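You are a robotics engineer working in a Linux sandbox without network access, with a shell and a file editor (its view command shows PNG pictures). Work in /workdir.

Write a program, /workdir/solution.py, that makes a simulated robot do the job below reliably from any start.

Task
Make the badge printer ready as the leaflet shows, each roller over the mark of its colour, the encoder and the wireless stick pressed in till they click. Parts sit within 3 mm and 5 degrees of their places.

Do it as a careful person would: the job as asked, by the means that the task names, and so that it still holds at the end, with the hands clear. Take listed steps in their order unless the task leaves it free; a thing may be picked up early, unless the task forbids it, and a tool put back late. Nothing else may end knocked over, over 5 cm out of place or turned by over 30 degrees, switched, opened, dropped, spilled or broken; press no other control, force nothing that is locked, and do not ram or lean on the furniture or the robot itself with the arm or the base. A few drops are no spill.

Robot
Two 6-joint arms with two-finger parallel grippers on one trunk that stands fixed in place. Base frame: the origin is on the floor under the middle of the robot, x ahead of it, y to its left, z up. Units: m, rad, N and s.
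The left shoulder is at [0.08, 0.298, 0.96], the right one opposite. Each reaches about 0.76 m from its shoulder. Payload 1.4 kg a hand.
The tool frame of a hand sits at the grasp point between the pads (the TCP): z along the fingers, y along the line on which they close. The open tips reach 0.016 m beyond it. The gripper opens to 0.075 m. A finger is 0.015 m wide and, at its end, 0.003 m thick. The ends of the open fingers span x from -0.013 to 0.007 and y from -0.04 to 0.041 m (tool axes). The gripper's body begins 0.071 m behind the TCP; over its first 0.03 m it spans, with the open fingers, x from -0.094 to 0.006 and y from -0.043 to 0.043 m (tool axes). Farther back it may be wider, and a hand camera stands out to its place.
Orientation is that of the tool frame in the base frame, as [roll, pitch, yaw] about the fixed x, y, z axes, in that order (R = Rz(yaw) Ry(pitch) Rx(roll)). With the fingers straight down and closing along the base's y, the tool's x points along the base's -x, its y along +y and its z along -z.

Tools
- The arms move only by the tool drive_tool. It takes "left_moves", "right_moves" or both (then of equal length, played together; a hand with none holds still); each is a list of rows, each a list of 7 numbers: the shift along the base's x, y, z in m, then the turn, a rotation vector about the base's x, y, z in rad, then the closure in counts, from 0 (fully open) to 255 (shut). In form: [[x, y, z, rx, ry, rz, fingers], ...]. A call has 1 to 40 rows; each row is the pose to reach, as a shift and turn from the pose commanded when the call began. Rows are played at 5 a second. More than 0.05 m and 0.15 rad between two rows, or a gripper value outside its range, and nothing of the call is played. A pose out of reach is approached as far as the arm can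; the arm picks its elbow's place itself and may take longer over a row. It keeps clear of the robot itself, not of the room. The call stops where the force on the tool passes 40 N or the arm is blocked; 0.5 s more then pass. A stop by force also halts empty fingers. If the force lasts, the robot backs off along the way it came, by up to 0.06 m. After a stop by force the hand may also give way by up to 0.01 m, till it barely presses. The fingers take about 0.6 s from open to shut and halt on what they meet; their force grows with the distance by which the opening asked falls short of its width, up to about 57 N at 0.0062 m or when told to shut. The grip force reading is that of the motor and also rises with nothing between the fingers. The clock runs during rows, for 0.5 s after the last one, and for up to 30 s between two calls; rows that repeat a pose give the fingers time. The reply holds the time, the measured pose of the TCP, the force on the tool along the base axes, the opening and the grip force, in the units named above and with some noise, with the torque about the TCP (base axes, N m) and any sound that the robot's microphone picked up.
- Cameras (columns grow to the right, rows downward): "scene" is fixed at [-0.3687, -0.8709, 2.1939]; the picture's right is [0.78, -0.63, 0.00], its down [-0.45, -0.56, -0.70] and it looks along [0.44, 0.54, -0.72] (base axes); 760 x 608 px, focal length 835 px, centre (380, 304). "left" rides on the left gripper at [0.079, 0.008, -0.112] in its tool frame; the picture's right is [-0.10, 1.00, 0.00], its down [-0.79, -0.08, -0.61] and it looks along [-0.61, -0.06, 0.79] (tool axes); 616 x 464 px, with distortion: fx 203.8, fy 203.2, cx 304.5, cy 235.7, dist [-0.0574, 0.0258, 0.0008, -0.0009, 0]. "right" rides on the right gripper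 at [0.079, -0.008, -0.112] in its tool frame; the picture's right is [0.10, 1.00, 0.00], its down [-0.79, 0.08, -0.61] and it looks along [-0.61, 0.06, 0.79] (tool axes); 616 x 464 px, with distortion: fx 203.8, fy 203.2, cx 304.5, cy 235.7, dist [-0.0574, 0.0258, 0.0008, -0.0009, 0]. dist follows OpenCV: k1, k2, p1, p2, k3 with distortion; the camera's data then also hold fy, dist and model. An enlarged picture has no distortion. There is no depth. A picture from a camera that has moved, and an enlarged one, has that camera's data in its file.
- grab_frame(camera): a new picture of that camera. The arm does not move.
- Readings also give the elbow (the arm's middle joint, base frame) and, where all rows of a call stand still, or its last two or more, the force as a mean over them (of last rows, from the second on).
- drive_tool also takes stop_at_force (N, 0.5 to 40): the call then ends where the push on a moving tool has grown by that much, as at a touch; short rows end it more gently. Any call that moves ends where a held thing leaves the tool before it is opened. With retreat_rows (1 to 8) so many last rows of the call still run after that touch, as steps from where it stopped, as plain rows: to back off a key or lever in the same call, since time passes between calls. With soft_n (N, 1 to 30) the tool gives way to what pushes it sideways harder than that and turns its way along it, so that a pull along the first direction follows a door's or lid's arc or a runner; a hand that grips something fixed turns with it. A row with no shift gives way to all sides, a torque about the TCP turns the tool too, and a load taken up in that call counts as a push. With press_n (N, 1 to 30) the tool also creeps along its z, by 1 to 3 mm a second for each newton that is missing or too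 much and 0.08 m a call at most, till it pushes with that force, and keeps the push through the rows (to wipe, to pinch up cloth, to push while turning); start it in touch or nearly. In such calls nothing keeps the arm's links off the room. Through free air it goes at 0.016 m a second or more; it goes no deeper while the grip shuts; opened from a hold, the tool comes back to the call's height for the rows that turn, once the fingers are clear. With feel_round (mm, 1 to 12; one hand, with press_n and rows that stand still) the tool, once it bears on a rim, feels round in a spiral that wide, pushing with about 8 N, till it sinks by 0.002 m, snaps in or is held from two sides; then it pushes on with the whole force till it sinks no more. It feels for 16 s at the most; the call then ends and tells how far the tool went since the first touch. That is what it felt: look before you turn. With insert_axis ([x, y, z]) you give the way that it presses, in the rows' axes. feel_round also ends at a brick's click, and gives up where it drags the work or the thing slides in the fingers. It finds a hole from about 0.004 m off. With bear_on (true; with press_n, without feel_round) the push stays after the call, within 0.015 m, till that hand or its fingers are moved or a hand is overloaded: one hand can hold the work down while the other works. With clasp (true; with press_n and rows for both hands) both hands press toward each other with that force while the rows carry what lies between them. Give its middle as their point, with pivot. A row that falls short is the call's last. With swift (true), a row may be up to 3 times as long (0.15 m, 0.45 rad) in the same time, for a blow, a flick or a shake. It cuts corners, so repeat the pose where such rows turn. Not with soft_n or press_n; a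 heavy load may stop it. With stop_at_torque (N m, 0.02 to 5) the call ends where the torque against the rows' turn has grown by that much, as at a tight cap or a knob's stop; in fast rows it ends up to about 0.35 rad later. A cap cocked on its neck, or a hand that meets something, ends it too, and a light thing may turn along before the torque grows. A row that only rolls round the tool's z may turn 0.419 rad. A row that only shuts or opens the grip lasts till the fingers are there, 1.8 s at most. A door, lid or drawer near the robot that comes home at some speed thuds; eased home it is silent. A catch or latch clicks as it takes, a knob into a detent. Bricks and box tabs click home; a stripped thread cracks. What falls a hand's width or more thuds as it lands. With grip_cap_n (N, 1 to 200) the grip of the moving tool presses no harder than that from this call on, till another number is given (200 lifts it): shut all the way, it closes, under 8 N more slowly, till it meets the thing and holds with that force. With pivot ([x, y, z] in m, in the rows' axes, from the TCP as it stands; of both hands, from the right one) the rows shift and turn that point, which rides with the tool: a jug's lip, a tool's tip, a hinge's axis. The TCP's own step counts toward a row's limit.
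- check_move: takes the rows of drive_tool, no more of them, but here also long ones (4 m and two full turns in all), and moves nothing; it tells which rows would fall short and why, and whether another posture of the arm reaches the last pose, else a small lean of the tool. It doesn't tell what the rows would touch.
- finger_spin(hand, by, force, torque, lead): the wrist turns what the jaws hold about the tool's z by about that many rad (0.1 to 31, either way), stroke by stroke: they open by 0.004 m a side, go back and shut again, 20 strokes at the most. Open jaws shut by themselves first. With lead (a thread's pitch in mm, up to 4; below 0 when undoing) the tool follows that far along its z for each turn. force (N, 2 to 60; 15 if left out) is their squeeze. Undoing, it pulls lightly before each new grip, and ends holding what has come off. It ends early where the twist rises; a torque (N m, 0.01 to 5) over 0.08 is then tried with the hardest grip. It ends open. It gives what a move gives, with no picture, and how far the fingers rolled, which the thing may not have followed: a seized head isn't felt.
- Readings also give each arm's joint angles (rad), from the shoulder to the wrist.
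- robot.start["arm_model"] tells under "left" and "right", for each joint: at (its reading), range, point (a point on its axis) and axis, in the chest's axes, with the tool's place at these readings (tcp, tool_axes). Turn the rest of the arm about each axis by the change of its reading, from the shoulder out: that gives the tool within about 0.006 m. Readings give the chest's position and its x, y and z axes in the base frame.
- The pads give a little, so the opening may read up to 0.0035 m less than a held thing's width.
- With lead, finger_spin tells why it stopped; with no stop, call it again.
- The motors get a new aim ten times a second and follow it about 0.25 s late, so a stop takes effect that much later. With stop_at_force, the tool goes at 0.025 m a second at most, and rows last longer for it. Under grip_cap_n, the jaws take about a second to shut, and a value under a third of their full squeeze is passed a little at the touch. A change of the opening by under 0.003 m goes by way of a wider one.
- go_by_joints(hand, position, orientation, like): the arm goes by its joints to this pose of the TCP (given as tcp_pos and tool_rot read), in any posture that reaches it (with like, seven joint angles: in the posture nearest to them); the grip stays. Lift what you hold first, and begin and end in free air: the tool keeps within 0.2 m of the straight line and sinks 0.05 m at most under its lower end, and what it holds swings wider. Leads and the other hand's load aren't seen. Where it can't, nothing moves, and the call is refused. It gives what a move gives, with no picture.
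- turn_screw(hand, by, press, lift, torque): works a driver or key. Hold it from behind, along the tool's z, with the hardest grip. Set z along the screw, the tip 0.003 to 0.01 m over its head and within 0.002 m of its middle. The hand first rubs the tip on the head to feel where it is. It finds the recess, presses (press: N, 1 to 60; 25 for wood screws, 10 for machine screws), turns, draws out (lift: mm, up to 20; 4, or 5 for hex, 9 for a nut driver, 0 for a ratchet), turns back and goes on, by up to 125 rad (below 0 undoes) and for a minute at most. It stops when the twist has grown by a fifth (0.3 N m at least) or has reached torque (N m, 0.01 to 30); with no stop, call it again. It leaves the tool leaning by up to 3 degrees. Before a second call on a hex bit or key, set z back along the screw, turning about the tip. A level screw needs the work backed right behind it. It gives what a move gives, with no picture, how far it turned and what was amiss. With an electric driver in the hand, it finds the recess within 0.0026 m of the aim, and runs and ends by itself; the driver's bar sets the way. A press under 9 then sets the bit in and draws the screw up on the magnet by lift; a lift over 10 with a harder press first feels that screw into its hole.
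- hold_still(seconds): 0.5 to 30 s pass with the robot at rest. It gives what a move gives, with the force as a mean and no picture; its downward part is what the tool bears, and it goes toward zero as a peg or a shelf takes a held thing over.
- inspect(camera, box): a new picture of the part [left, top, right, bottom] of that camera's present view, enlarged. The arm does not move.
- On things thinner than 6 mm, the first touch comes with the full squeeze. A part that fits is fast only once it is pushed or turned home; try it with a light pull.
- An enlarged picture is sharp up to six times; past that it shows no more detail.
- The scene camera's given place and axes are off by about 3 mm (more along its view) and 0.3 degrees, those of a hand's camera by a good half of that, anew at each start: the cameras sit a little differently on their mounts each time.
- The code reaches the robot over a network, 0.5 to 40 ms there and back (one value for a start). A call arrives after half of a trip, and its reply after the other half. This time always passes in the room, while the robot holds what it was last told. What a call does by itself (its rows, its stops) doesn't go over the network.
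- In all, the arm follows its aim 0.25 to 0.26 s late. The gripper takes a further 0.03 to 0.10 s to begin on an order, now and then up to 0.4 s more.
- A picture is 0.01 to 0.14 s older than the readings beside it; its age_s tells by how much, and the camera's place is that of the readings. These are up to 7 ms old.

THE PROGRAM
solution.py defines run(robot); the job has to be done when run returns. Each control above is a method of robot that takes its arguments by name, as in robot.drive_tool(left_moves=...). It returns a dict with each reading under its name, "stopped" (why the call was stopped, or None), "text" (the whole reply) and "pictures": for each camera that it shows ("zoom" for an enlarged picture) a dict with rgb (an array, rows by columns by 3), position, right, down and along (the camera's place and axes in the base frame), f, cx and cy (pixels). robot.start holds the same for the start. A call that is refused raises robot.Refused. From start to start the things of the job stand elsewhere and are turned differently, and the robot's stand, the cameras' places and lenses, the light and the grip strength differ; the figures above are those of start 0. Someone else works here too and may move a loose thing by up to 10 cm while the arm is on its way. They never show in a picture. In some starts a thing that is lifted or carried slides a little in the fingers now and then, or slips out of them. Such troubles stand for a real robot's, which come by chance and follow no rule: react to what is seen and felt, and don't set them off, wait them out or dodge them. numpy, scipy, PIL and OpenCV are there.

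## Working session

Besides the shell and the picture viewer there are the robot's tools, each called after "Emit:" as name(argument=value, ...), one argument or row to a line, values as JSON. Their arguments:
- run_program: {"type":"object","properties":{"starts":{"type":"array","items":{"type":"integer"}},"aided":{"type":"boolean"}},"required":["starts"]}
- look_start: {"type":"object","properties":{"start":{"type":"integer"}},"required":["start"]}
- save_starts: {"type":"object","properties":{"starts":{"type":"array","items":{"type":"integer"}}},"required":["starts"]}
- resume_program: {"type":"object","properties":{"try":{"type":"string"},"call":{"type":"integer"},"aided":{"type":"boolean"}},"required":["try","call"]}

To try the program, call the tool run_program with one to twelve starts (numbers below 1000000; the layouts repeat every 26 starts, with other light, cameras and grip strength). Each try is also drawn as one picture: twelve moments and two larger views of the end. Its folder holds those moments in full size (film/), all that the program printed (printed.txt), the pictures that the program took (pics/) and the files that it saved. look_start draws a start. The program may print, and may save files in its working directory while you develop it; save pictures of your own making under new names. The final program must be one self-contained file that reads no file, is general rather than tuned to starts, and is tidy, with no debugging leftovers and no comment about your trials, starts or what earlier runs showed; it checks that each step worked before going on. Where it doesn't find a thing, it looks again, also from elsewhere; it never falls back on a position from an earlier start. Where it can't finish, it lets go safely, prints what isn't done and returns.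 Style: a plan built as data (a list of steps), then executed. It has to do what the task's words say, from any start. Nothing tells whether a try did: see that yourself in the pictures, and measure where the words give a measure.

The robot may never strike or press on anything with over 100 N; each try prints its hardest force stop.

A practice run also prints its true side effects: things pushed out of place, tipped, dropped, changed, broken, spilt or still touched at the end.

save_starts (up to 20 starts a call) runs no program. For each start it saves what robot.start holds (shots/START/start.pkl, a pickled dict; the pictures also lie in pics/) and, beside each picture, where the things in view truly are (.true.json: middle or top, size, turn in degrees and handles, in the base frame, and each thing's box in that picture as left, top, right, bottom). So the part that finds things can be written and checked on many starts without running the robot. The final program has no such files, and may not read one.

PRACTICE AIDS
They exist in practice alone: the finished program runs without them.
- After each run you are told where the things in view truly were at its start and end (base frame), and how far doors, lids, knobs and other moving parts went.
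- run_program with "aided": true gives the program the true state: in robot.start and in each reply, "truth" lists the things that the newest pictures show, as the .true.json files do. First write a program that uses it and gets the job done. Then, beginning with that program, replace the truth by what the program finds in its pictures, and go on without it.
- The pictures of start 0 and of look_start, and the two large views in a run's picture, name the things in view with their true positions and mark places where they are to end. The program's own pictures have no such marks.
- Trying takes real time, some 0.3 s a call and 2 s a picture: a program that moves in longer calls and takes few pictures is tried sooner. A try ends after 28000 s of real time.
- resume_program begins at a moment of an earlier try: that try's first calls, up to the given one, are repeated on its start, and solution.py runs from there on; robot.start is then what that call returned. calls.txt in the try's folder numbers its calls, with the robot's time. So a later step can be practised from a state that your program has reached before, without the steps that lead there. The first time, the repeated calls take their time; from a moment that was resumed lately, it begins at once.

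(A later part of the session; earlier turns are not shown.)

Emit:
run_program(
  starts=[33,34,37,41],
)

```text
start 33: the program ran to its end; ended at 852 s after 417 calls; force stops 0; side effects: none; picture: runs/036_start33/film.png
truly, at the start (base frame, m): feed roller middle [0.431, 0.06, 0.757], turned -116.0 degrees; cleaning roller middle [0.452, 0.103, 0.757], turned -116.0 degrees; ribbon cassette middle [0.486, 0.288, 0.754], turned -27.0 degrees; printer hood middle [0.664, 0.257, 0.78], turned -90.0 degrees; card hopper middle [0.388, -0.383, 0.766], turned -63.0 degrees; blank card stack middle [0.716, -0.174, 0.75], turned -98.0 degrees; card weight middle [0.52, -0.39, 0.75], turned -15.0 degrees; hopper lid middle [0.424, -0.235, 0.751], turned 84.0 degrees; card catcher middle [0.653, -0.386, 0.754], turned 151.0 degrees; card encoder middle [0.569, -0.293, 0.75], turned 157.0 degrees; wireless stick middle [0.468, -0.107, 0.769], turned -89.0 degrees; roller rest middle [0.441, 0.081, 0.752], turned -116.0 degrees
truly, at the end (base frame, m): feed roller middle [0.58, -0.044, 0.815], turned -90.0 degrees; cleaning roller middle [0.58, -0.096, 0.815], turned -90.0 degrees; ribbon cassette middle [0.58, -0.07, 0.843], turned -90.0 degrees; printer hood middle [0.58, -0.071, 0.842], turned -90.0 degrees; card hopper middle [0.58, -0.202, 0.828], turned -90.0 degrees; blank card stack middle [0.581, -0.202, 0.816], turned -90.0 degrees; card weight middle [0.582, -0.202, 0.836], turned -90.0 degrees; hopper lid middle [0.58, -0.201, 0.859], turned 91.0 degrees; card catcher middle [0.58, 0.059, 0.816], turned -90.0 degrees; wireless stick middle [0.53, 0.06, 0.821], turned -89.0 degrees
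t843 The printer is ready.

start 34: the program ran to its end; ended at 756 s after 361 calls; force stops 0; side effects: none; picture: runs/036_start34/film.png
truly, at the start (base frame, m): feed roller middle [0.34, 0.247, 0.757], turned -119.0 degrees; cleaning roller middle [0.363, 0.289, 0.757], turned -119.0 degrees; ribbon cassette middle [0.361, 0.505, 0.754], turned -145.0 degrees; printer hood middle [0.584, 0.48, 0.78], turned -72.0 degrees; card hopper middle [0.525, -0.152, 0.766], turned -26.0 degrees; blank card stack middle [0.793, -0.162, 0.75], turned -61.0 degrees; card weight middle [0.401, -0.257, 0.75], turned 28.0 degrees; hopper lid middle [0.32, -0.008, 0.751], turned 163.0 degrees; card catcher middle [0.62, -0.267, 0.754], turned -1.0 degrees; card encoder middle [0.483, 0.471, 0.75], turned -65.0 degrees; wireless stick middle [0.39, 0.131, 0.769], turned -85.0 degrees; roller rest middle [0.351, 0.268, 0.752], turned -119.0 degrees; stick stand middle [0.39, 0.131, 0.749], turned -85.0 degrees
truly, at the end (base frame, m): feed roller middle [0.529, 0.206, 0.815], turned -90.0 degrees; cleaning roller middle [0.531, 0.154, 0.815], turned -90.0 degrees; ribbon cassette middle [0.53, 0.18, 0.843], turned -90.0 degrees; printer hood middle [0.531, 0.18, 0.842], turned -90.0 degrees; card hopper middle [0.53, 0.048, 0.828], turned -90.0 degrees; card weight middle [0.532, 0.05, 0.836], turned 90.0 degrees; hopper lid middle [0.531, 0.048, 0.859], turned -90.0 degrees; card catcher middle [0.531, 0.309, 0.816], turned 90.0 degrees; card encoder middle [0.53, 0.18, 0.812], turned -88.0 degrees; wireless stick middle [0.482, 0.31, 0.821], turned -91.0 degrees; roller rest middle [0.352, 0.268, 0.752], turned -119.0 degrees
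t746 The printer is ready.

start 37: the program ran to its end; ended at 713 s after 352 calls; force stops 0; side effects: none; picture: runs/036_start37/film.png
truly, at the start (base frame, m): feed roller middle [0.439, 0.416, 0.757], turned -97.0 degrees; cleaning roller middle [0.445, 0.464, 0.757], turned -97.0 degrees; ribbon cassette middle [0.42, 0.267, 0.754], turned -31.0 degrees; printer hood middle [0.406, 0.604, 0.78], turned -121.0 degrees; card hopper middle [0.431, -0.27, 0.766], turned -169.0 degrees; blank card stack middle [0.594, -0.031, 0.75], turned -3.0 degrees; card weight middle [0.597, -0.149, 0.75], turned 60.0 degrees; hopper lid middle [0.382, 0.046, 0.751], turned 42.0 degrees; card catcher middle [0.419, -0.144, 0.754], turned 55.0 degrees; card encoder middle [0.686, 0.33, 0.75], turned -39.0 degrees; wireless stick middle [0.408, 0.171, 0.769], turned -85.0 degrees; stick stand middle [0.408, 0.171, 0.749], turned -85.0 degrees; badge printer middle [0.58, 0.23, 0.79], turned -90.0 degrees; roller rest middle [0.442, 0.44, 0.752], turned -97.0 degrees
truly, at the end (base frame, m): feed roller middle [0.58, 0.256, 0.815], turned -90.0 degrees; cleaning roller middle [0.581, 0.204, 0.815], turned -90.0 degrees; ribbon cassette middle [0.42, 0.267, 0.754], turned -31.0 degrees; printer hood middle [0.406, 0.604, 0.78], turned -121.0 degrees; card hopper middle [0.431, -0.27, 0.766], turned -169.0 degrees; blank card stack middle [0.594, -0.031, 0.75], turned -3.0 degrees; card weight middle [0.597, -0.149, 0.75], turned 60.0 degrees; hopper lid middle [0.382, 0.046, 0.751], turned 42.0 degrees; card catcher middle [0.419, -0.144, 0.754], turned 55.0 degrees; card encoder middle [0.484, 0.166, 0.749], turned 92.0 degrees; wireless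 stick middle [0.408, 0.171, 0.769], turned -85.0 degrees; roller rest middle [0.443, 0.439, 0.752], turned -97.0 degrees; stick stand middle [0.408, 0.171, 0.749], turned -85.0 degrees
t643 encoder: it does not go in
t668 encoder: the fingers missed it
t697 Stopped: no grasp reaches it. Not done: press the encoder in till it clicks; put the ribbon cassette in; put t

start 41: the program ran to its end; ended at 818 s after 397 calls; force stops 0; side effects: none; picture: runs/036_start41/film.png
truly, at the start (base frame, m): feed roller middle [0.485, 0.172, 0.757], turned -55.0 degrees; cleaning roller middle [0.457, 0.211, 0.757], turned -55.0 degrees; ribbon cassette middle [0.577, 0.404, 0.754], turned -160.0 degrees; printer hood middle [0.816, 0.411, 0.78], turned -123.0 degrees; card hopper middle [0.435, -0.266, 0.766], turned 54.0 degrees; blank card stack middle [0.567, -0.206, 0.75], turned -156.0 degrees; card weight middle [0.568, -0.329, 0.75], turned -68.0 degrees; hopper lid middle [0.459, -0.048, 0.751], turned 10.0 degrees; card catcher middle [0.809, -0.269, 0.754], turned -60.0 degrees; card encoder middle [0.438, 0.324, 0.75], turned 73.0 degrees; wireless stick middle [0.488, 0.052, 0.769], turned -86.0 degrees; roller rest middle [0.471, 0.191, 0.752], turned -55.0 degrees
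truly, at the end (base frame, m): feed roller middle [0.63, 0.106, 0.815], turned -90.0 degrees; cleaning roller middle [0.63, 0.053, 0.815], turned -90.0 degrees; ribbon cassette middle [0.63, 0.079, 0.843], turned -90.0 degrees; printer hood middle [0.63, 0.08, 0.842], turned 90.0 degrees; card hopper middle [0.631, -0.051, 0.828], turned 90.0 degrees; blank card stack middle [0.63, -0.051, 0.816], turned -89.0 degrees; card weight middle [0.632, -0.05, 0.836], turned -90.0 degrees; hopper lid middle [0.631, -0.051, 0.859], turned -90.0 degrees; card catcher middle [0.63, 0.21, 0.816], turned -90.0 degrees; card encoder middle [0.63, 0.08, 0.812], turned 91.0 degrees; wireless stick middle [0.581, 0.21, 0.821], turned -90.0 degrees; roller rest middle [0.471, 0.191, 0.752], turned -55.0 degrees
t811 The printer is ready.
```

```bash
cd /workdir/runs; for r in 036_start33 036_start34 036_start37; do echo $r; grep -a "SHOVE\|SAY\|!!\|^PLAN\|RELEASE" $r/log.txt | cut -c1-210 | grep -a -v "roller\|heard: snap" | head -40; done
```

```text
036_start33
SHOVE card stack right top from [714.6 -194.2 169.5] to [709.8 -260.8 158.8] at [-22.0 38.0 20.0] tilt38 [  1.  80.  23.  41. -14.  97.] c20 3s
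SHOVED [713.2 -262.9 163.4]
SHOVE card stack right top from [713.2 -262.9 163.4] to [677.2 -309.6 143.8] at [-22.0 38.0 20.0] tilt44 [ -0.  69.  42.  30. -22. -88.] c36 2s
SHOVED [677.2 -307.7 144.5]
RELEASE cost0.8 gap29 drop0.003 at[590.4 -65.5 -2.1] wanted [590.4 -64.8 -2.1]
RELEASE cost0.0 gap23 dropNone at[410.2 -4.1 -22.5] wanted [410.2 -4.1 -22.5]
RELEASE cost0.5 gap23 drop0.0 at[589.4 -116.8 -1.9] wanted [589.2 -116.7 -1.9]
PLAN encoder right cost2.3 w18 gap 36 tilt35d q[ -6  56  57  55 -34 -69] -> tilt35d q[26 52 52 44 14 23] to [590.2 -90.3 800.6]  c118 0.1s
RELEASE cost1.1 gap20 drop0.003 at[590.2 -90.3 -1.9] wanted [590.2 -90.3 -1.9]
PLAN ribbon cassette left cost4.3 w29 gap 47 tilt50d q[-15  38 102  30 -52 -71] -> tilt50d q[-38  59  43  39 -30 -27] to [590.1 -90.1 827.9]  c138 2.4s
RELEASE cost2.9 gap38 drop0.003 at[590.7 -90.4 -2.1] wanted [590.1 -90.1 -1.9]
PLAN hood left cost2.6 w56 gap 74 tilt65d q[ -6  52  79 -11  -9  -4] -> tilt65d q[-44  58  50  20 -42 -23] to [590.3 -90.1 798.2]  c162 0.5s
RELEASE cost1.4 gap64 drop0.0 at[590.4 -90.1 -2.2] wanted [590.3 -90.1 -2.1]
PLAN hopper right cost0.9 w2 gap 19 tilt25d q[-24  27 104  33 -20 -47] -> tilt25d q[ 6 47 55 53  2  6] to [585.4 -221.0 798.4]  c188 0.3s
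RELEASE cost0.1 gap10 drop0.0 at[585.4 -220.9 -2.2] wanted [585.4 -221.0 -2.2]
PLAN card stack right cost7.9 w59 gap 66 skew-8/0 tilt50d q[ -7  72  36  38 -39 -41] -> tilt50d q[ -1  61  32  83 -50 -90] to [585.9 -220.7 837.5]  c212 17.6s
RELEASE cost5.8 gap62 drop0.042 at[585.7 -220.6 177.6] wanted [585.9 -220.7 177.6]
PLAN card weight right cost0.4 w28 gap 46 tilt25d q[-15  55  58  67 -26 -89] -> tilt25d q[11 49 51 56  4 12] to [585.7 -219.8 821.3]  c276 0.3s
RELEASE cost0.2 gap36 drop0.0 at[585.4 -219.9 -2.2] wanted [585.7 -219.8 -2.2]
PLAN hopper lid right cost0.4 w36 gap 54 tilt25d q[ 12  27 112  18   7  17] -> tilt25d q[11 48 48 60  4 11] to [585.3 -219.8 844.4]  c301 0.3s
RELEASE cost0.2 gap44 drop0.0 at[585.7 -219.3 177.9] wanted [585.3 -219.8 177.9]
PLAN catcher right cost4.7 w60 gap 75 tilt30d q[-5 61 49 42 10 22] -> tilt30d q[ 12  34  99  42 -30 -78] to [410.2 -154.1 740.0]  c335 9.2s
RELEASE cost0.2 gap68 dropNone at[410.2 -154.1 180.0] wanted [410.2 -154.1 180.0]
PLAN catcher left cost1.3 w3 gap 20 tilt35d q[-54  57  58  48 -32 -51] -> tilt35d q[-23  54  51  47 -16 -20] to [594.5 40.8 798.7]  c355 0.3s
RELEASE cost0.4 gap11 drop0.0 at[594.7 40.7 177.9] wanted [594.5 40.8 177.9]
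PLAN wireless stick right cost1.3 w18 gap 36 tilt45d q[ 31  32 108  -1  20  23] -> tilt45d q[43 55 50 39 28 35] to [546.5 42.6 799.0]  c382 0.2s
RELEASE cost0.8 gap26 drop0.0 at[546.6 42.6 -2.1] wanted [546.5 42.6 -2.1]
SAY The printer is ready.
036_start34
SHOVE card stack right top from [791.0 -163.1 29.7] to [762.1 -206.0 54.3] at [-22.0 38.0 20.0] tilt44 [  14.   81.   23.   33.  -10. -101.] c20 2s
SHOVED [768.0 -193.2 64.1]
SHOVE card stack right top from [768.0 -193.2 64.1] to [738.5 -194.5 67.1] at [0.0 19.4 20.0] tilt44 [  10.   76.   32.   29.  -10. -102.] c38 2s
SHOVED [740.9 -192.5 66.9]
RELEASE cost0.1 gap29 drop0.0 at[532.7 209.4 0.3] wanted [533.0 209.1 0.2]
RELEASE cost0.4 gap17 drop0.0 at[533.7 158.2 0.1] wanted [533.6 158.1 0.1]
PLAN encoder left cost0.0 w30 gap 48 tilt0d q[ 28  54  61  65   1 -89] -> tilt0d q[  -8   53   48   79    1 -101] to [533.8 184.2 797.7]  c102 0.1s
RELEASE cost0.0 gap38 drop0.0 at[533.5 184.0 0.1] wanted [533.8 184.2 0.0]
PLAN ribbon cassette left cost0.1 w58 gap 75 tilt10u q[35 54 64 73  1 -3] -> tilt10u q[ -5  50  49  79  11 -97] to [533.5 183.8 824.8]  c126 0.3s
RELEASE cost0.0 gap66 drop0.0 at[533.6 183.3 -179.9] wanted [533.5 183.8 -179.9]
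PLAN hood left cost0.4 w56 gap 74 tilt30d q[20 52 54 44  2 -1] -> tilt30d q[-15  32  75  45  -6 -16] to [533.5 183.2 797.9]  c149 0.5s
RELEASE cost0.2 gap64 drop0.0 at[533.5 183.7 0.1] wanted [533.5 183.2 0.1]
PLAN hopper right cost1.3 w2 gap 19 tilt35d q[  8  52  62  45 -29 -48] -> tilt35d q[36 51 50 49 19 35] to [533.6 52.6 797.7]  c174 0.4s
RELEASE cost0.4 gap10 drop0.0 at[533.4 52.8 0.1] wanted [533.6 52.6 0.1]
PLAN card stack right cost4.7 w54 gap 72 tilt55d q[17 74 35 24 31 30] -> tilt55d q[ 23  53  49  49 -50 -50] to [533.0 52.0 842.7]  c197 30.0s
RELEASE cost1.9 gap62 drop0.042 at[533.1 51.9 -180.0] wanted [533.0 52.0 -180.0]
PLAN card weight right cost1.7 w28 gap 46 tilt45d q[ 22  31 111  32  44  85] -> tilt45d q[42 51 54 39 28 37] to [532.8 51.9 821.0]  c233 0.2s
RELEASE cost0.6 gap36 drop0.0 at[532.9 51.9 -179.8] wanted [532.8 51.9 -179.8]
PLAN hopper lid left cost0.6 w36 gap 54 tilt30d q[-43  34  97  33  28  58] -> tilt30d q[-30  44  54  54 -13 -29] to [533.3 51.8 843.9]  c266 0.3s
RELEASE cost0.2 gap44 drop0.0 at[532.9 52.0 -180.0] wanted [533.3 51.8 180.0]
PLAN catcher right cost3.1 w60 gap 75 tilt30d q[ 4 58 55 37  2  7] -> tilt30d q[ 36  29 110  11   6  15] to [390.9 -74.5 740.0]  c286 9.0s
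RELEASE cost0.2 gap68 dropNone at[390.9 -74.5 112.5] wanted [390.9 -74.5 112.5]
PLAN catcher left cost0.0 w60 gap 75 tilt0d q[-53  58  50  71   2 102] -> tilt0u q[-4 51 51 77  1 84] to [532.1 312.7 798.6]  c303 0.4s
RELEASE cost0.0 gap68 drop0.0 at[531.8 312.7 -179.9] wanted [532.1 312.7 -179.9]
PLAN wireless stick left cost0.0 w9 gap 27 tilt0d q[-32  38  85  57   1  50] -> tilt0u q[-4 39 71 70  1 83] to [483.7 312.7 798.8]  c325 0.2s
RELEASE cost0.0 gap17 drop0.0 at[483.4 313.0 0.1] wanted [483.7 312.7 0.1]
SAY The printer is ready.
036_start37
SHOVE encoder left top from [695.3 308.4 49.6] to [707.9 377.2 49.6] at [0.0 0.0 20.0] tilt36 [  -1.   71.   33.   53.  -27. -107.] c26 9s
SHOVED [695.2 310.1 49.5]
SHOVE none
SHOVE none
RELEASE cost0.4 gap29 drop0.003 at[590.2 240.5 -1.8] wanted [590.5 240.6 -1.8]
RELEASE cost0.5 gap17 drop0.0 at[588.1 188.6 -1.8] wanted [588.5 188.4 -1.8]
SHOVE encoder left top from [695.1 310.7 49.5] to [700.6 340.2 50.1] at [6.8 0.0 20.0] tilt38 [ 2. 72. 29. 44.  7. 41.] c98 13s
SHOVED [706.2 341.8 49.1]
SHOVE encoder left top from [706.2 341.8 49.1] to [696.5 370.1 50.1] at [6.8 0.0 20.0] tilt34 [  5.  75.  23.  54. -18. -91.] c109 9s
SHOVED [696.6 366.9 50.5]
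SHOVE encoder left top from [696.6 366.9 50.5] to [701.6 396.4 51.0] at [6.8 0.0 20.0] tilt34 [  7.  72.  30.  50. -18. -91.] c125 7s
SHOVED [708.2 396.7 51.9]
SHOVE encoder left top from [708.2 396.7 51.9] to [682.2 461.4 54.2] at [6.8 0.0 20.0] tilt44 [ 17.  78.  25.  38.  13. -49.] c140 3s
SHOVED [684.4 433.5 44.5]
PLAN encoder left cost8.5 w35 gap 47 skew20/0 tilt55d q[20 70 43 24 33 30] -> tilt55d q[ 13  49  82  36 -55 -70] to [478.2 506.3 740.0]  c151 1.3s
RELEASE cost1.9 gap42 dropNone at[378.2 481.3 180.0] wanted [478.2 506.3 180.0]
PLAN encoder left cost1.4 w18 gap 36 tilt25d q[ 32  26 114  20   8  24] -> tilt25d q[-8 50 53 54 -5 -7] to [589.7 217.2 801.0]  c175 0.1s
RELEASE cost0.9 gap22 drop0.003 at[589.5 217.6 178.3] wanted [589.7 217.2 178.3]
SAY encoder: it does not go in
RELEASE cost1.6 gap28 dropNone at[478.2 156.3 180.0] wanted [591.1 217.6 178.6]
PLAN encoder left cost3.5 w18 gap 36 tilt25d q[-20  38  89  31 -10 -19] -> tilt25d q[-9 51 51 56 -5 -7] to [589.3 217.6 801.1]  c331 0.4s
SAY encoder: the fingers missed it
SHOVE none
SHOVE none
PLAN encoder none
SAY Stopped: no grasp reaches it. Not done: press the encoder in till it clicks; put the ribbon cassette in; put the hood on; stand the hopper in its place; put the blank cards into the hopper; lay the weight o
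```

```bash
cd /workdir/runs; awk '/^PLAN encoder/{f=1} f' 036_start37/log.txt | cut -c1-200 | head -120
```

```text
PLAN encoder left cost8.5 w35 gap 47 skew20/0 tilt55d q[20 70 43 24 33 30] -> tilt55d q[ 13  49  82  36 -55 -70] to [478.2 506.3 740.0]  c151 1.3s
  l p28 dq[-3.5 -7.8 18.4 -19.5 15.1 72.4] miss[0.1 -0.0 0.1 -0.2 -0.5 -0.5] mm[-0.1 2.2 -0.2] gap46.9 t379 c152 
    pic57 encoder q0.41 n37 d[0.3 0.1 -0.4 0.1 -0.1 -1.0] sd[2.0 2.3 1.3 0.3 0.3 1.2]
    pic57 encoder q0.46 n40 d[1.3 -4.7 -2.2 0.4 -0.1 -1.3] sd[4.1 4.2 3.7 0.7 0.7 1.3]
    pic58 encoder q0.47 n11 d[0.0 0.0 -0.0 -0.0 0.0 -0.0] sd[0.2 0.4 0.3 0.3 0.2 0.3]
    pic58 encoder q0.47 n11 d[0.0 0.0 -0.6 -0.3 -0.1 -0.1] sd[3.6 3.6 3.5 0.7 0.6 0.7]
  l p8 dq[0.0 4.4 -0.5 -3.2 1.3 1.5] miss[0.1 -0.4 0.3 -0.4 -0.1 0.3] mm[1.0 1.9 3.5] gap46.9 t382 c155 
    pic59 encoder q0.43 n39 d[0.1 1.1 -0.9 -0.5 0.0 0.1] sd[0.9 1.2 0.8 0.3 0.2 0.3]
    pic59 encoder q0.49 n44 d[0.1 1.0 -0.8 -0.9 -0.0 0.1] sd[3.6 3.7 3.6 0.7 0.6 0.7]
  l p5 dq[0.0 0.0 0.8 -0.5 0.0 -0.2] miss[0.0 0.1 -0.7 0.4 -0.0 0.1] mm[1.7 1.2 3.0] gap46.9 t383 c157 
  l p5 dq[0.0 0.0 0.6 -0.4 0.0 -0.4] miss[-0.0 -0.0 0.4 -0.2 -0.0 -0.2] mm[-1.3 -0.5 -2.1] gap46.9 t385 c158 
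  l p8 dq[0.1 2.3 -0.8 -1.8 0.5 0.1] miss[-0.1 0.0 0.2 -0.0 -0.1 -0.0] mm[-1.0 -1.1 -1.8] gap46.9 t386 c159 
  l p5 dq[0.0 0.0 0.0 -0.5 0.0 0.0] miss[0.0 -0.1 0.1 0.4 0.0 0.0] mm[-1.4 -0.1 -0.7] gap46.9 t388 c160 
  l p5 dq[0.0 0.0 0.0 -0.4 0.0 0.0] miss[-0.0 -0.1 0.2 0.2 -0.1 -0.1] mm[-1.0 -0.5 -0.9] gap46.9 t390 c161 
  l p5 dq[0.0 0.0 0.0 -0.4 0.0 0.0] miss[0.0 0.0 -0.0 -0.3 0.1 0.0] mm[0.8 0.5 0.7] gap46.9 t391 c162 
  fingers 0.0 -> 33.3
  l p8 dq[0.0 -4.2 0.0 4.2 0.0 0.0] miss[0.0 0.1 -0.3 0.4 -0.0 -0.0] mm[-0.1 0.2 0.3] gap33.3 t396 c164 
    pic60 WIDE q0.45 n26 d[1.9 -4.2 -1.3 2.0 -0.4 -2.6] sd[2.2 8.1 7.0 12.0 5.0 5.0]
    pic60 WIDE q0.55 n29 d[1.1 -8.4 -0.1 -2.4 0.2 -0.4] sd[3.5 7.6 7.0 11.4 6.2 5.0]
    pic61 encoder q0.46 n35 d[0.7 -3.3 -0.6 -1.3 -0.1 -0.1] sd[1.0 1.6 1.5 1.9 1.3 1.2]
    pic61 encoder q0.52 n39 d[0.9 -4.2 -1.3 2.3 0.2 -0.4] sd[1.8 4.4 4.1 6.6 2.7 1.2]
    pic61 encoder q0.52 n39 d[0.9 -4.3 -1.4 2.3 0.2 -0.4] sd[3.6 7.6 7.2 11.4 6.3 5.0]
RELEASE cost1.9 gap42 dropNone at[378.2 481.3 180.0] wanted [478.2 506.3 180.0]
  l p28 dq[-9.3 -26.1 45.7 39.2 -86.4 -135.9] miss[0.1 -0.2 0.9 -1.1 1.0 0.0] mm[-1.3 -2.2 -3.5] gap33.3 t408 c168 
    pic63 encoder q0.48 n35 d[-0.0 -0.1 -0.0 0.0 0.1 -0.1] sd[0.3 0.3 0.3 0.5 0.3 0.3]
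    pic63 encoder q0.63 n46 d[0.2 -0.9 -0.7 3.3 0.3 -0.3] sd[1.8 4.4 4.2 6.6 2.7 1.2]
    pic63 encoder q0.63 n46 d[0.2 -0.9 -0.7 3.3 0.2 -0.4] sd[3.7 7.7 7.3 11.4 6.3 5.0]
  l p8 dq[0.0 2.3 -0.5 -1.6 -0.8 0.2] miss[0.0 -0.0 -0.5 -0.5 0.3 0.2] mm[5.0 0.2 0.6] gap33.3 t410 c171 
  l p4 dq[0.1 0.4 1.9 -2.5 -0.0 0.2] miss[-0.0 0.0 0.3 -0.4 -0.0 0.1] mm[-0.8 -0.1 -1.1] gap33.3 t413 c172 
  fingers 42.3 -> 42.2
  l p8 dq[0.1 -5.7 -1.2 6.8 -0.0 0.1] miss[-0.0 0.1 -0.0 -0.1 0.0 -0.1] mm[0.0 -0.0 -0.7] gap42.2 t417 c174 
    pic64 encoder q0.15 n11 d[1.6 4.4 0.1 0.1 -0.1 3.8] sd[4.7 4.6 1.2 0.3 0.3 4.0]
    pic64 encoder q0.37 n31 d[0.0 11.9 -2.9 0.4 -0.7 5.5] sd[5.9 5.8 3.7 0.7 0.7 4.1]
PLAN encoder left cost1.4 w18 gap 36 tilt25d q[ 32  26 114  20   8  24] -> tilt25d q[-8 50 53 54 -5 -7] to [589.7 217.2 801.0]  c175 0.1s
  l p28 dq[20.3 -19.6 20.8 -36.1 59.9 128.7] miss[-0.1 0.2 0.2 -0.0 -0.5 -0.8] mm[-1.8 -0.7 -2.0] gap36.3 t424 c176 
    pic65 encoder q0.41 n26 d[-1.2 3.9 -1.4 0.3 -0.2 0.0] sd[3.2 3.3 1.2 0.3 0.3 0.8]
    pic65 encoder q0.46 n31 d[4.8 3.8 8.5 0.5 -0.2 0.1] sd[4.8 4.9 3.7 0.7 0.7 1.0]
    pic66 encoder q0.63 n11 d[0.0 -0.0 0.0 0.0 -0.0 0.0] sd[0.8 0.2 0.7 0.3 0.3 0.3]
  l p8 dq[-0.7 6.2 1.0 -7.3 0.8 -0.5] miss[0.2 0.2 0.4 -0.2 -0.0 -0.2] mm[-2.8 -0.6 -2.4] gap36.3 t427 c179 
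    pic67 encoder q0.47 n28 d[0.7 -0.1 -1.3 0.0 -0.1 0.2] sd[1.0 0.9 0.9 0.3 0.3 0.3]
    pic67 encoder q0.48 n29 d[0.2 -0.1 -1.6 0.1 -0.0 0.3] sd[3.7 3.7 3.6 0.7 0.7 0.7]
  l p8 dq[-0.1 2.8 0.5 -3.6 -0.0 0.0] miss[0.2 0.1 -0.2 0.3 0.1 0.0] mm[-0.9 0.5 -0.4] gap36.3 t430 c181 
  fingers 0.0 -> 19.1
  l p8 dq[0.1 -5.8 -1.9 7.7 0.0 0.1] miss[-0.1 -0.0 -0.0 -0.0 -0.1 -0.1] mm[0.4 -0.3 0.2] gap19.1 t436 c183 
    pic68 encoder q0.35 n19 d[0.4 -0.7 0.4 0.0 -0.1 -0.7] sd[1.6 0.9 1.5 1.2 2.0 1.2]
    pic68 encoder q0.41 n23 d[-2.0 -0.7 4.2 -0.1 10.5 -0.7] sd[4.6 0.9 4.0 1.2 7.0 1.2]
    pic68 encoder q0.42 n24 d[8.9 -0.7 5.2 -0.1 -2.3 -0.5] sd[8.1 2.2 7.0 5.0 12.0 5.0]
RELEASE cost0.9 gap22 drop0.003 at[589.5 217.6 178.3] wanted [589.7 217.2 178.3]
  l p28 dq[-39.8 28.9 -63.4 32.1 -13.7 -30.3] miss[-0.1 -0.2 0.5 -0.4 -0.1 -0.2] mm[-0.3 -1.1 -0.4] gap19.1 t442 c185 REL[-0.4 -1.1 30.8 0.1 -0.1 -179.9]
    pic69 encoder q0.33 n12 d[0.0 -0.1 -0.0 -0.0 0.0 -0.0] sd[0.3 0.2 0.3 0.3 0.5 0.3]
    pic69 encoder q0.38 n14 d[-4.3 -0.1 2.1 -0.3 10.0 -0.3] sd[4.6 0.9 4.0 1.2 7.0 1.2]
    pic69 encoder q0.47 n19 d[9.6 -0.2 5.3 -0.5 -2.5 0.7] sd[8.0 2.2 7.0 5.0 12.0 5.0]
    pic69 ? q0.56 n305 d[-0.3 -0.9 0.4 -0.2 -0.0 0.0] sd[1.3 1.8 1.2 0.3 0.3 0.3]
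  l p8 dq[0.1 0.9 2.3 -3.2 0.2 0.0] miss[-0.1 -0.1 -0.2 0.0 0.3 -0.0] mm[0.8 -2.3 2.0] gap19.1 t444 c187 REL[0.9 -2.5 15.1 -0.4 0.6 179.8]
    pic70 encoder q0.22 n8 d[-0.0 -0.0 0.1 0.0 0.1 -0.0] sd[0.3 0.2 0.3 0.3 0.5 0.3]
    pic70 encoder q0.34 n15 d[8.1 0.2 4.7 0.1 -2.0 0.1] sd[4.6 0.9 4.0 1.2 7.0 1.2]
    pic70 encoder q0.35 n15 d[8.5 0.2 4.9 0.0 -2.1 0.1] sd[8.0 2.2 7.0 5.0 12.0 5.0]
    pic70 ? q0.48 n255 d[-0.3 -0.4 -0.1 -0.0 0.1 -0.0] sd[0.7 1.1 0.6 0.2 0.2 0.2]
    pic70 ? q0.49 n256 d[-0.4 -0.4 -0.1 -0.0 0.1 -0.0] sd[3.7 3.8 3.6 0.6 0.6 0.6]
  l p5 dq[0.0 1.0 0.0 -2.3 -0.9 0.0] miss[-0.1 -0.1 -0.0 -0.2 -0.1 -0.0] mm[0.8 -1.0 1.0] gap19.1 t447 c189 REL[2.3 -1.3 14.1 0.1 0.5 -179.8]
  l p5 dq[0.0 0.0 0.0 0.0 0.0 0.8] miss[-0.1 0.0 -0.1 0.0 -0.1 -0.1] mm[0.1 -0.5 0.2] gap19.1 t448 c190 REL[2.4 -1.0 14.3 -0.1 -1.1 179.5]
  l p5 dq[0.0 0.2 0.0 0.0 0.0 0.5] miss[-0.0 -0.0 -0.1 0.1 0.0 -0.0] mm[0.0 -0.1 0.4] gap19.1 t450 c191 REL[1.9 -0.5 12.8 0.2 -1.5 179.1]
    pic71 encoder q0.29 n11 d[0.0 0.0 0.1 -0.0 0.0 0.0] sd[0.3 0.2 0.3 0.3 0.5 0.3]
    pic71 encoder q0.31 n13 d[0.7 -0.1 0.5 -0.2 0.0 0.0] sd[4.4 0.9 4.1 1.2 7.0 1.2]
    pic71 encoder q0.30 n12 d[0.7 -0.1 0.5 -0.4 0.0 0.1] sd[7.6 2.1 7.2 5.0 12.0 5.0]
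    pic71 ? q0.48 n247 d[-0.3 -1.3 -0.2 0.1 0.1 -0.2] sd[0.8 1.4 0.8 0.2 0.2 0.2]
    pic71 ? q0.48 n248 d[-0.3 -1.3 -0.2 0.1 0.1 -0.2] sd[3.7 3.9 3.6 0.6 0.6 0.6]
  l p5 dq[0.0 0.0 0.0 0.0 0.0 -1.0] miss[-0.1 -0.1 0.1 -0.1 0.0 -0.1] mm[-0.1 -0.6 0.2] gap19.1 t452 c193 REL[2.0 -0.9 13.2 -0.0 0.6 -179.8]
  l p5 dq[0.0 0.0 0.0 0.0 0.0 0.6] miss[0.0 0.0 -0.1 -0.0 0.1 0.0] mm[0.3 0.1 0.1] gap19.1 t454 c194 REL[2.3 -0.2 13.3 -0.0 -0.9 179.6]
    pic72 encoder q0.33 n13 d[0.1 0.0 -0.0 0.0 -0.1 -0.0] sd[0.3 0.2 0.3 0.3 0.5 0.3]
    pic72 encoder q0.35 n14 d[0.9 0.1 0.3 0.2 -0.5 -0.2] sd[4.4 0.9 4.1 1.2 7.0 1.2]
    pic72 encoder q0.35 n14 d[0.9 0.1 0.4 0.3 -0.5 -0.3] sd[7.6 2.1 7.2 5.0 12.0 5.0]
    pic72 ? q0.47 n239 d[0.0 -0.6 0.0 -0.0 -0.0 -0.1] sd[0.7 1.3 0.7 0.2 0.2 0.2]
    pic72 ? q0.48 n240 d[0.0 -0.6 0.0 -0.0 -0.0 -0.1] sd[3.7 3.9 3.6 0.6 0.6 0.6]
  l p5 dq[0.0 0.0 0.0 0.0 0.0 -0.5] miss[-0.1 0.0 -0.1 0.1 0.0 0.2] mm[0.0 -0.4 0.1] gap19.1 t455 c196 REL[2.2 -0.6 13.4 0.3 -0.6 180.0]
  l p5 dq[0.0 0.0 0.0 0.0 0.0 0.3] miss[-0.1 -0.0 0.0 -0.0 -0.1 -0.1] mm[-0.1 -0.3 -0.0] gap19.1 t457 c197 REL[2.1 -0.6 13.3 0.2 -1.0 179.8]
  l p5 dq[0.0 0.0 0.0 0.0 0.0 0.2] miss[0.0 0.0 -0.0 0.0 0.0 0.2] mm[0.2 0.3 0.1] gap19.1 t458 c198 REL[2.3 -0.0 13.4 0.2 -1.2 179.4]
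    pic73 encoder q0.36 n14 d[0.0 -0.0 0.0 -0.0 -0.1 -0.0] sd[0.3 0.2 0.3 0.3 0.5 0.3]
    pic73 encoder q0.36 n14 d[0.8 -0.1 0.4 -0.1 -0.3 -0.1] sd[4.4 0.9 4.1 1.2 7.0 1.2]
    pic73 encoder q0.36 n15 d[1.0 -0.1 0.5 -0.2 -0.4 -0.1] sd[7.6 2.1 7.2 5.0 12.0 5.0]
    pic73 ? q0.48 n244 d[-0.1 -0.5 -0.1 0.0 0.0 -0.0] sd[0.7 1.4 0.7 0.2 0.2 0.2]
    pic73 ? q0.48 n245 d[-0.1 -0.5 -0.1 0.0 0.0 -0.0] sd[3.7 3.9 3.6 0.6 0.6 0.6]
  l p5 dq[0.0 0.0 0.0 0.0 0.0 -0.8] miss[0.0 -0.0 0.0 -0.0 0.0 0.0] mm[0.1 -0.0 0.1] gap19.1 t460 c200 REL[2.4 -0.3 13.6 -0.3 0.6 -179.9]
    pic74 encoder q0.34 n14 d[0.1 -0.0 -0.0 0.0 -0.1 0.0] sd[0.3 0.2 0.3 0.3 0.5 0.3]
    pic74 encoder q0.33 n13 d[0.6 -0.1 0.3 -0.1 -0.3 0.2] sd[4.4 0.9 4.1 1.2 7.0 1.2]
    pic74 encoder q0.33 n13 d[0.8 -0.2 0.3 -0.2 -0.3 0.3] sd[7.6 2.1 7.2 5.0 12.0 5.0]
    pic74 ? q0.48 n245 d[-0.0 -0.2 -0.0 -0.0 -0.0 0.0] sd[0.6 1.1 0.6 0.1 0.1 0.2]
    pic74 ? q0.48 n245 d[-0.0 -0.2 -0.0 -0.0 -0.0 0.1] sd[3.7 3.8 3.5 0.6 0.6 0.6]
  l p4 dq[0.0 1.2 0.0 0.0 0.0 0.0] miss[0.0 -0.9 -0.0 -0.0 0.0 0.0] mm[2.3 -0.4 8.2] gap19.1 t463 c202 REL[1.9 -0.0 11.2 -0.7 0.6 -179.9]
  l p8 push10 dq[-0.0 0.1 0.2 -0.4 -0.0 -0.0] miss[-0.1 -0.2 0.0 -0.2 -0.1 -0.0] mm[0.8 -0.7 1.8] gap19.1 t466 c203 REL[2.9 -0.7 11.0 -0.2 0.6 -179.9]
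  l p8 dq[0.0 -0.4 -0.7 1.1 0.0 0.0] miss[0.1 0.2 -0.0 0.2 0.1 0.0] mm[-0.8 0.5 -1.3] gap19.1 t468 c204 REL[2.0 -0.3 15.7 -0.7 0.6 -179.9]
  l p8 dq[0.1 -1.0 2.5 -2.0 0.4 0.0] miss[-0.0 0.2 0.1 0.0 0.1 -0.1] mm[-0.9 -0.2 -2.1] gap19.1 t470 c205 REL[-1.1 -0.3 10.9 -0.5 -0.1 -180.0]
    pic75 encoder q0.40 n17 d[0.1 0.0 0.1 0.0 -0.4 0.0] sd[0.3 0.2 0.3 0.3 0.5 0.3]
    pic75 encoder q0.50 n19 d[1.0 0.0 0.5 0.1 -0.8 0.0] sd[4.4 0.9 4.1 1.2 7.0 1.2]
    pic75 encoder q0.50 n19 d[1.1 0.0 0.6 0.3 -0.9 -0.0] sd[7.6 2.1 7.2 5.0 12.0 5.0]
    pic75 ? q0.47 n239 d[-0.2 -1.1 0.2 0.0 -0.1 -0.1] sd[0.8 1.5 0.8 0.2 0.2 0.2]
    pic75 ? q0.47 n240 d[-0.2 -1.1 0.2 0.0 -0.1 -0.0] sd[3.7 3.9 3.6 0.6 0.6 0.6]
  l p5 dq[0.0 0.0 0.0 -0.7 0.0 -0.5] miss[0.0 0.1 -0.2 0.1 0.1 0.3] mm[0.2 0.2 0.1] gap19.1 t472 c207 REL[1.5 0.0 12.1 -0.8 -0.7 -179.8]
  l p5 dq[0.0 0.0 0.0 0.0 0.0 -0.3] miss[0.0 0.1 -0.1 0.1 0.0 -0.2] mm[0.2 -0.2 0.0] gap19.1 t473 c208 REL[1.7 -0.5 12.2 -0.8 -1.0 -179.4]
  l p5 dq[0.0 0.0 0.0 0.0 0.0 0.2] miss[-0.1 0.0 -0.0 0.0 -0.0 0.1] mm[-0.0 -0.2 0.1] gap19.1 t475 c209 REL[1.7 -0.4 12.3 -0.8 -0.7 -179.7]
    pic76 encoder q0.28 n11 d[0.0 0.0 -0.0 0.0 -0.1 0.0] sd[0.3 0.2 0.3 0.3 0.5 0.3]
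    pic76 encoder q0.30 n12 d[-0.6 0.1 0.1 0.1 1.0 -0.0] sd[4.3 0.9 4.1 1.2 7.0 1.2]
    pic76 encoder q0.31 n13 d[-0.7 0.1 0.1 0.2 1.0 -0.1] sd[7.6 2.1 7.2 5.0 12.0 5.0]
    pic76 ? q0.47 n241 d[-0.2 -0.5 -0.1 -0.0 0.1 -0.1] sd[0.7 1.4 0.7 0.2 0.2 0.2]
    pic76 ? q0.47 n241 d[-0.2 -0.5 -0.1 -0.0 0.1 -0.1] sd[3.7 3.9 3.6 0.6 0.6 0.6]
  l p4 dq[0.0 1.0 0.0 0.0 0.0 0.0] miss[0.0 -0.9 0.1 -0.1 0.1 0.1] mm[2.3 -0.4 8.1] gap19.1 t477 c211 REL[1.7 0.1 11.0 -1.0 -0.7 -179.8]
  l p8 push10 dq[-0.0 0.1 0.2 -0.4 -0.0 -0.0] miss[-0.1 -0.0 -0.3 0.2 -0.1 -0.1] mm[1.0 -0.8 2.1] gap19.1 t480 c212 REL[2.8 -0.6 11.1 -0.6 -0.7 -179.7]
  l p8 dq[0.0 -0.4 -0.7 1.1 0.0 0.0] miss[-0.0 0.3 -0.5 0.5 0.0 -0.0] mm[-0.3 -0.2 -0.4] gap19.1 t482 c213 REL[2.4 -0.8 16.6 -1.1 -0.7 -179.7]
  l p8 dq[-0.1 -1.3 3.4 -2.7 -0.4 0.4] miss[-0.1 0.3 -0.5 0.4 -0.3 -0.0] mm[0.2 0.3 -0.6] gap19.1 t484 c214 REL[-0.3 0.3 12.4 -0.3 0.4 -179.9]
    pic77 encoder q0.36 n15 d[0.0 0.0 0.0 0.1 -0.0 0.0] sd[0.3 0.2 0.3 0.3 0.5 0.3]
    pic77 encoder q0.37 n15 d[-0.0 0.1 -0.0 0.4 -0.0 -0.1] sd[4.3 0.9 4.1 1.2 7.0 1.2]
    pic77 encoder q0.38 n15 d[-0.3 0.3 -0.2 0.8 0.0 -0.2] sd[7.6 2.1 7.2 5.0 12.0 5.0]
    pic77 ? q0.47 n240 d[-0.2 -0.5 0.1 -0.0 -0.0 -0.0] sd[0.8 1.5 0.8 0.2 0.2 0.2]
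    pic77 ? q0.47 n240 d[-0.1 -0.5 0.1 -0.0 -0.1 -0.0] sd[3.7 3.9 3.6 0.6 0.6 0.6]
  l p5 dq[0.0 0.0 0.0 -0.3 0.0 -0.7] miss[0.1 0.1 -0.1 -0.1 0.1 0.0] mm[0.7 0.1 -0.1] gap19.1 t486 c216 REL[2.0 -0.1 12.6 0.3 -0.4 -179.3]
  l p5 dq[0.0 0.0 0.0 0.2 0.0 -0.2] miss[-0.0 0.0 -0.1 0.1 -0.0 -0.2] mm[-0.2 -0.4 0.1] gap19.1 t488 c217 REL[1.0 -0.6 12.5 -0.1 -0.6 -179.0]
  l p5 dq[0.0 0.0 0.0 0.0 0.0 0.4] miss[-0.0 -0.1 0.1 -0.1 -0.0 -0.1] mm[-0.0 -0.3 0.1] gap19.1 t489 c218 REL[1.0 -0.5 12.6 -0.0 -0.4 -179.2]
    pic78 encoder q0.27 n11 d[-0.1 0.0 0.1 -0.0 0.2 -0.0] sd[0.3 0.2 0.3 0.3 0.5 0.3]
    pic78 encoder q0.30 n12 d[-0.3 0.0 0.1 -0.0 0.6 -0.1] sd[4.3 0.9 4.1 1.2 7.0 1.2]
    pic78 encoder q0.29 n12 d[-0.3 -0.0 0.1 -0.1 0.6 -0.0] sd[7.6 2.1 7.2 5.0 12.0 5.0]
```

```bash
cd /workdir/dev; wc -l src/*.py; ls; ls ../runs | tail -20
```

```text
   261 src/a_geom.py
   119 src/b_arm.py
   216 src/c_vision.py
   195 src/d_things.py
   345 src/e_motion.py
   253 src/f_plan.py
   140 src/f_shove.py
   258 src/g_find.py
   397 src/h_job.py
  2184 total
aided.py
bundle.py
col.py
devlog.py
e1.py
e2.py
e3.py
e4.py
e5.py
ed.py
exp1.py
exp10.py
exp11.py
exp12.py
exp2.py
exp3.py
exp4.py
exp5.py
exp6.py
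exp7.py
exp8.py
exp9.py
fake.py
fr.py
h_job_old.py
kin0.py
kin1.py
lay.py
layouts.json
layouts_bak.json
leaflets.json
lib.py
m1.png
m2.png
mk.sh
mkres.sh
models_p.py
models_q.py
mont.py
o1.txt
o2.txt
ov.png
ov.py
ov0.png
ov1.png
ov12.png
ov16.png
ov4.png
ov8.png
ov_012_start2.png
ov_015_start0.png
ov_015_start5.png
ov_015_start9.png
rv.py
sh11.png
sh15.png
sh19.png
sh7.png
sh8.png
sim.py
src
src_bak1
src_bak2
src_bak3
src_bak4
src_bak5
src_bak6
src_bak7
src_bak8
t1.py
t10.py
t11.py
t12.py
t13.py
t14.py
t15.py
t16.py
t17.py
t18.py
t19.py
t2.pkl
t2.py
t20.py
t21.py
t22.pkl
t22.py
t23.py
t24.py
t25.py
t26.py
t27.py
t28.py
t29.py
t3.pkl
t3.py
t30.py
t31.py
t32.py
t33.py
t34.py
t35.py
t36.py
t37.py
t38.py
t39.py
t4.py
t40.py
t41.py
t42.py
t43.py
t44.py
t45.py
t46.py
t47.py
t48.py
t49.py
t5.py
t50.py
t51.py
t52.py
t53.py
t54.py
t55.py
t56.py
t57.py
t58.py
t59.py
t6.py
t60.py
t61.py
t62.py
t63.py
t64.py
t65.py
t66.py
t67.py
t68.py
t7.py
t8.py
t9.py
top.py
tri.py
028_start111
028_start115
028_start20
028_start21
029_start22
029_start23
029_start24
029_start25
031_start21
031_start23
032_start21
032_start49
033_start16
034_start42
035_start16
035_start42
036_start33
036_start34
036_start37
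036_start41
```

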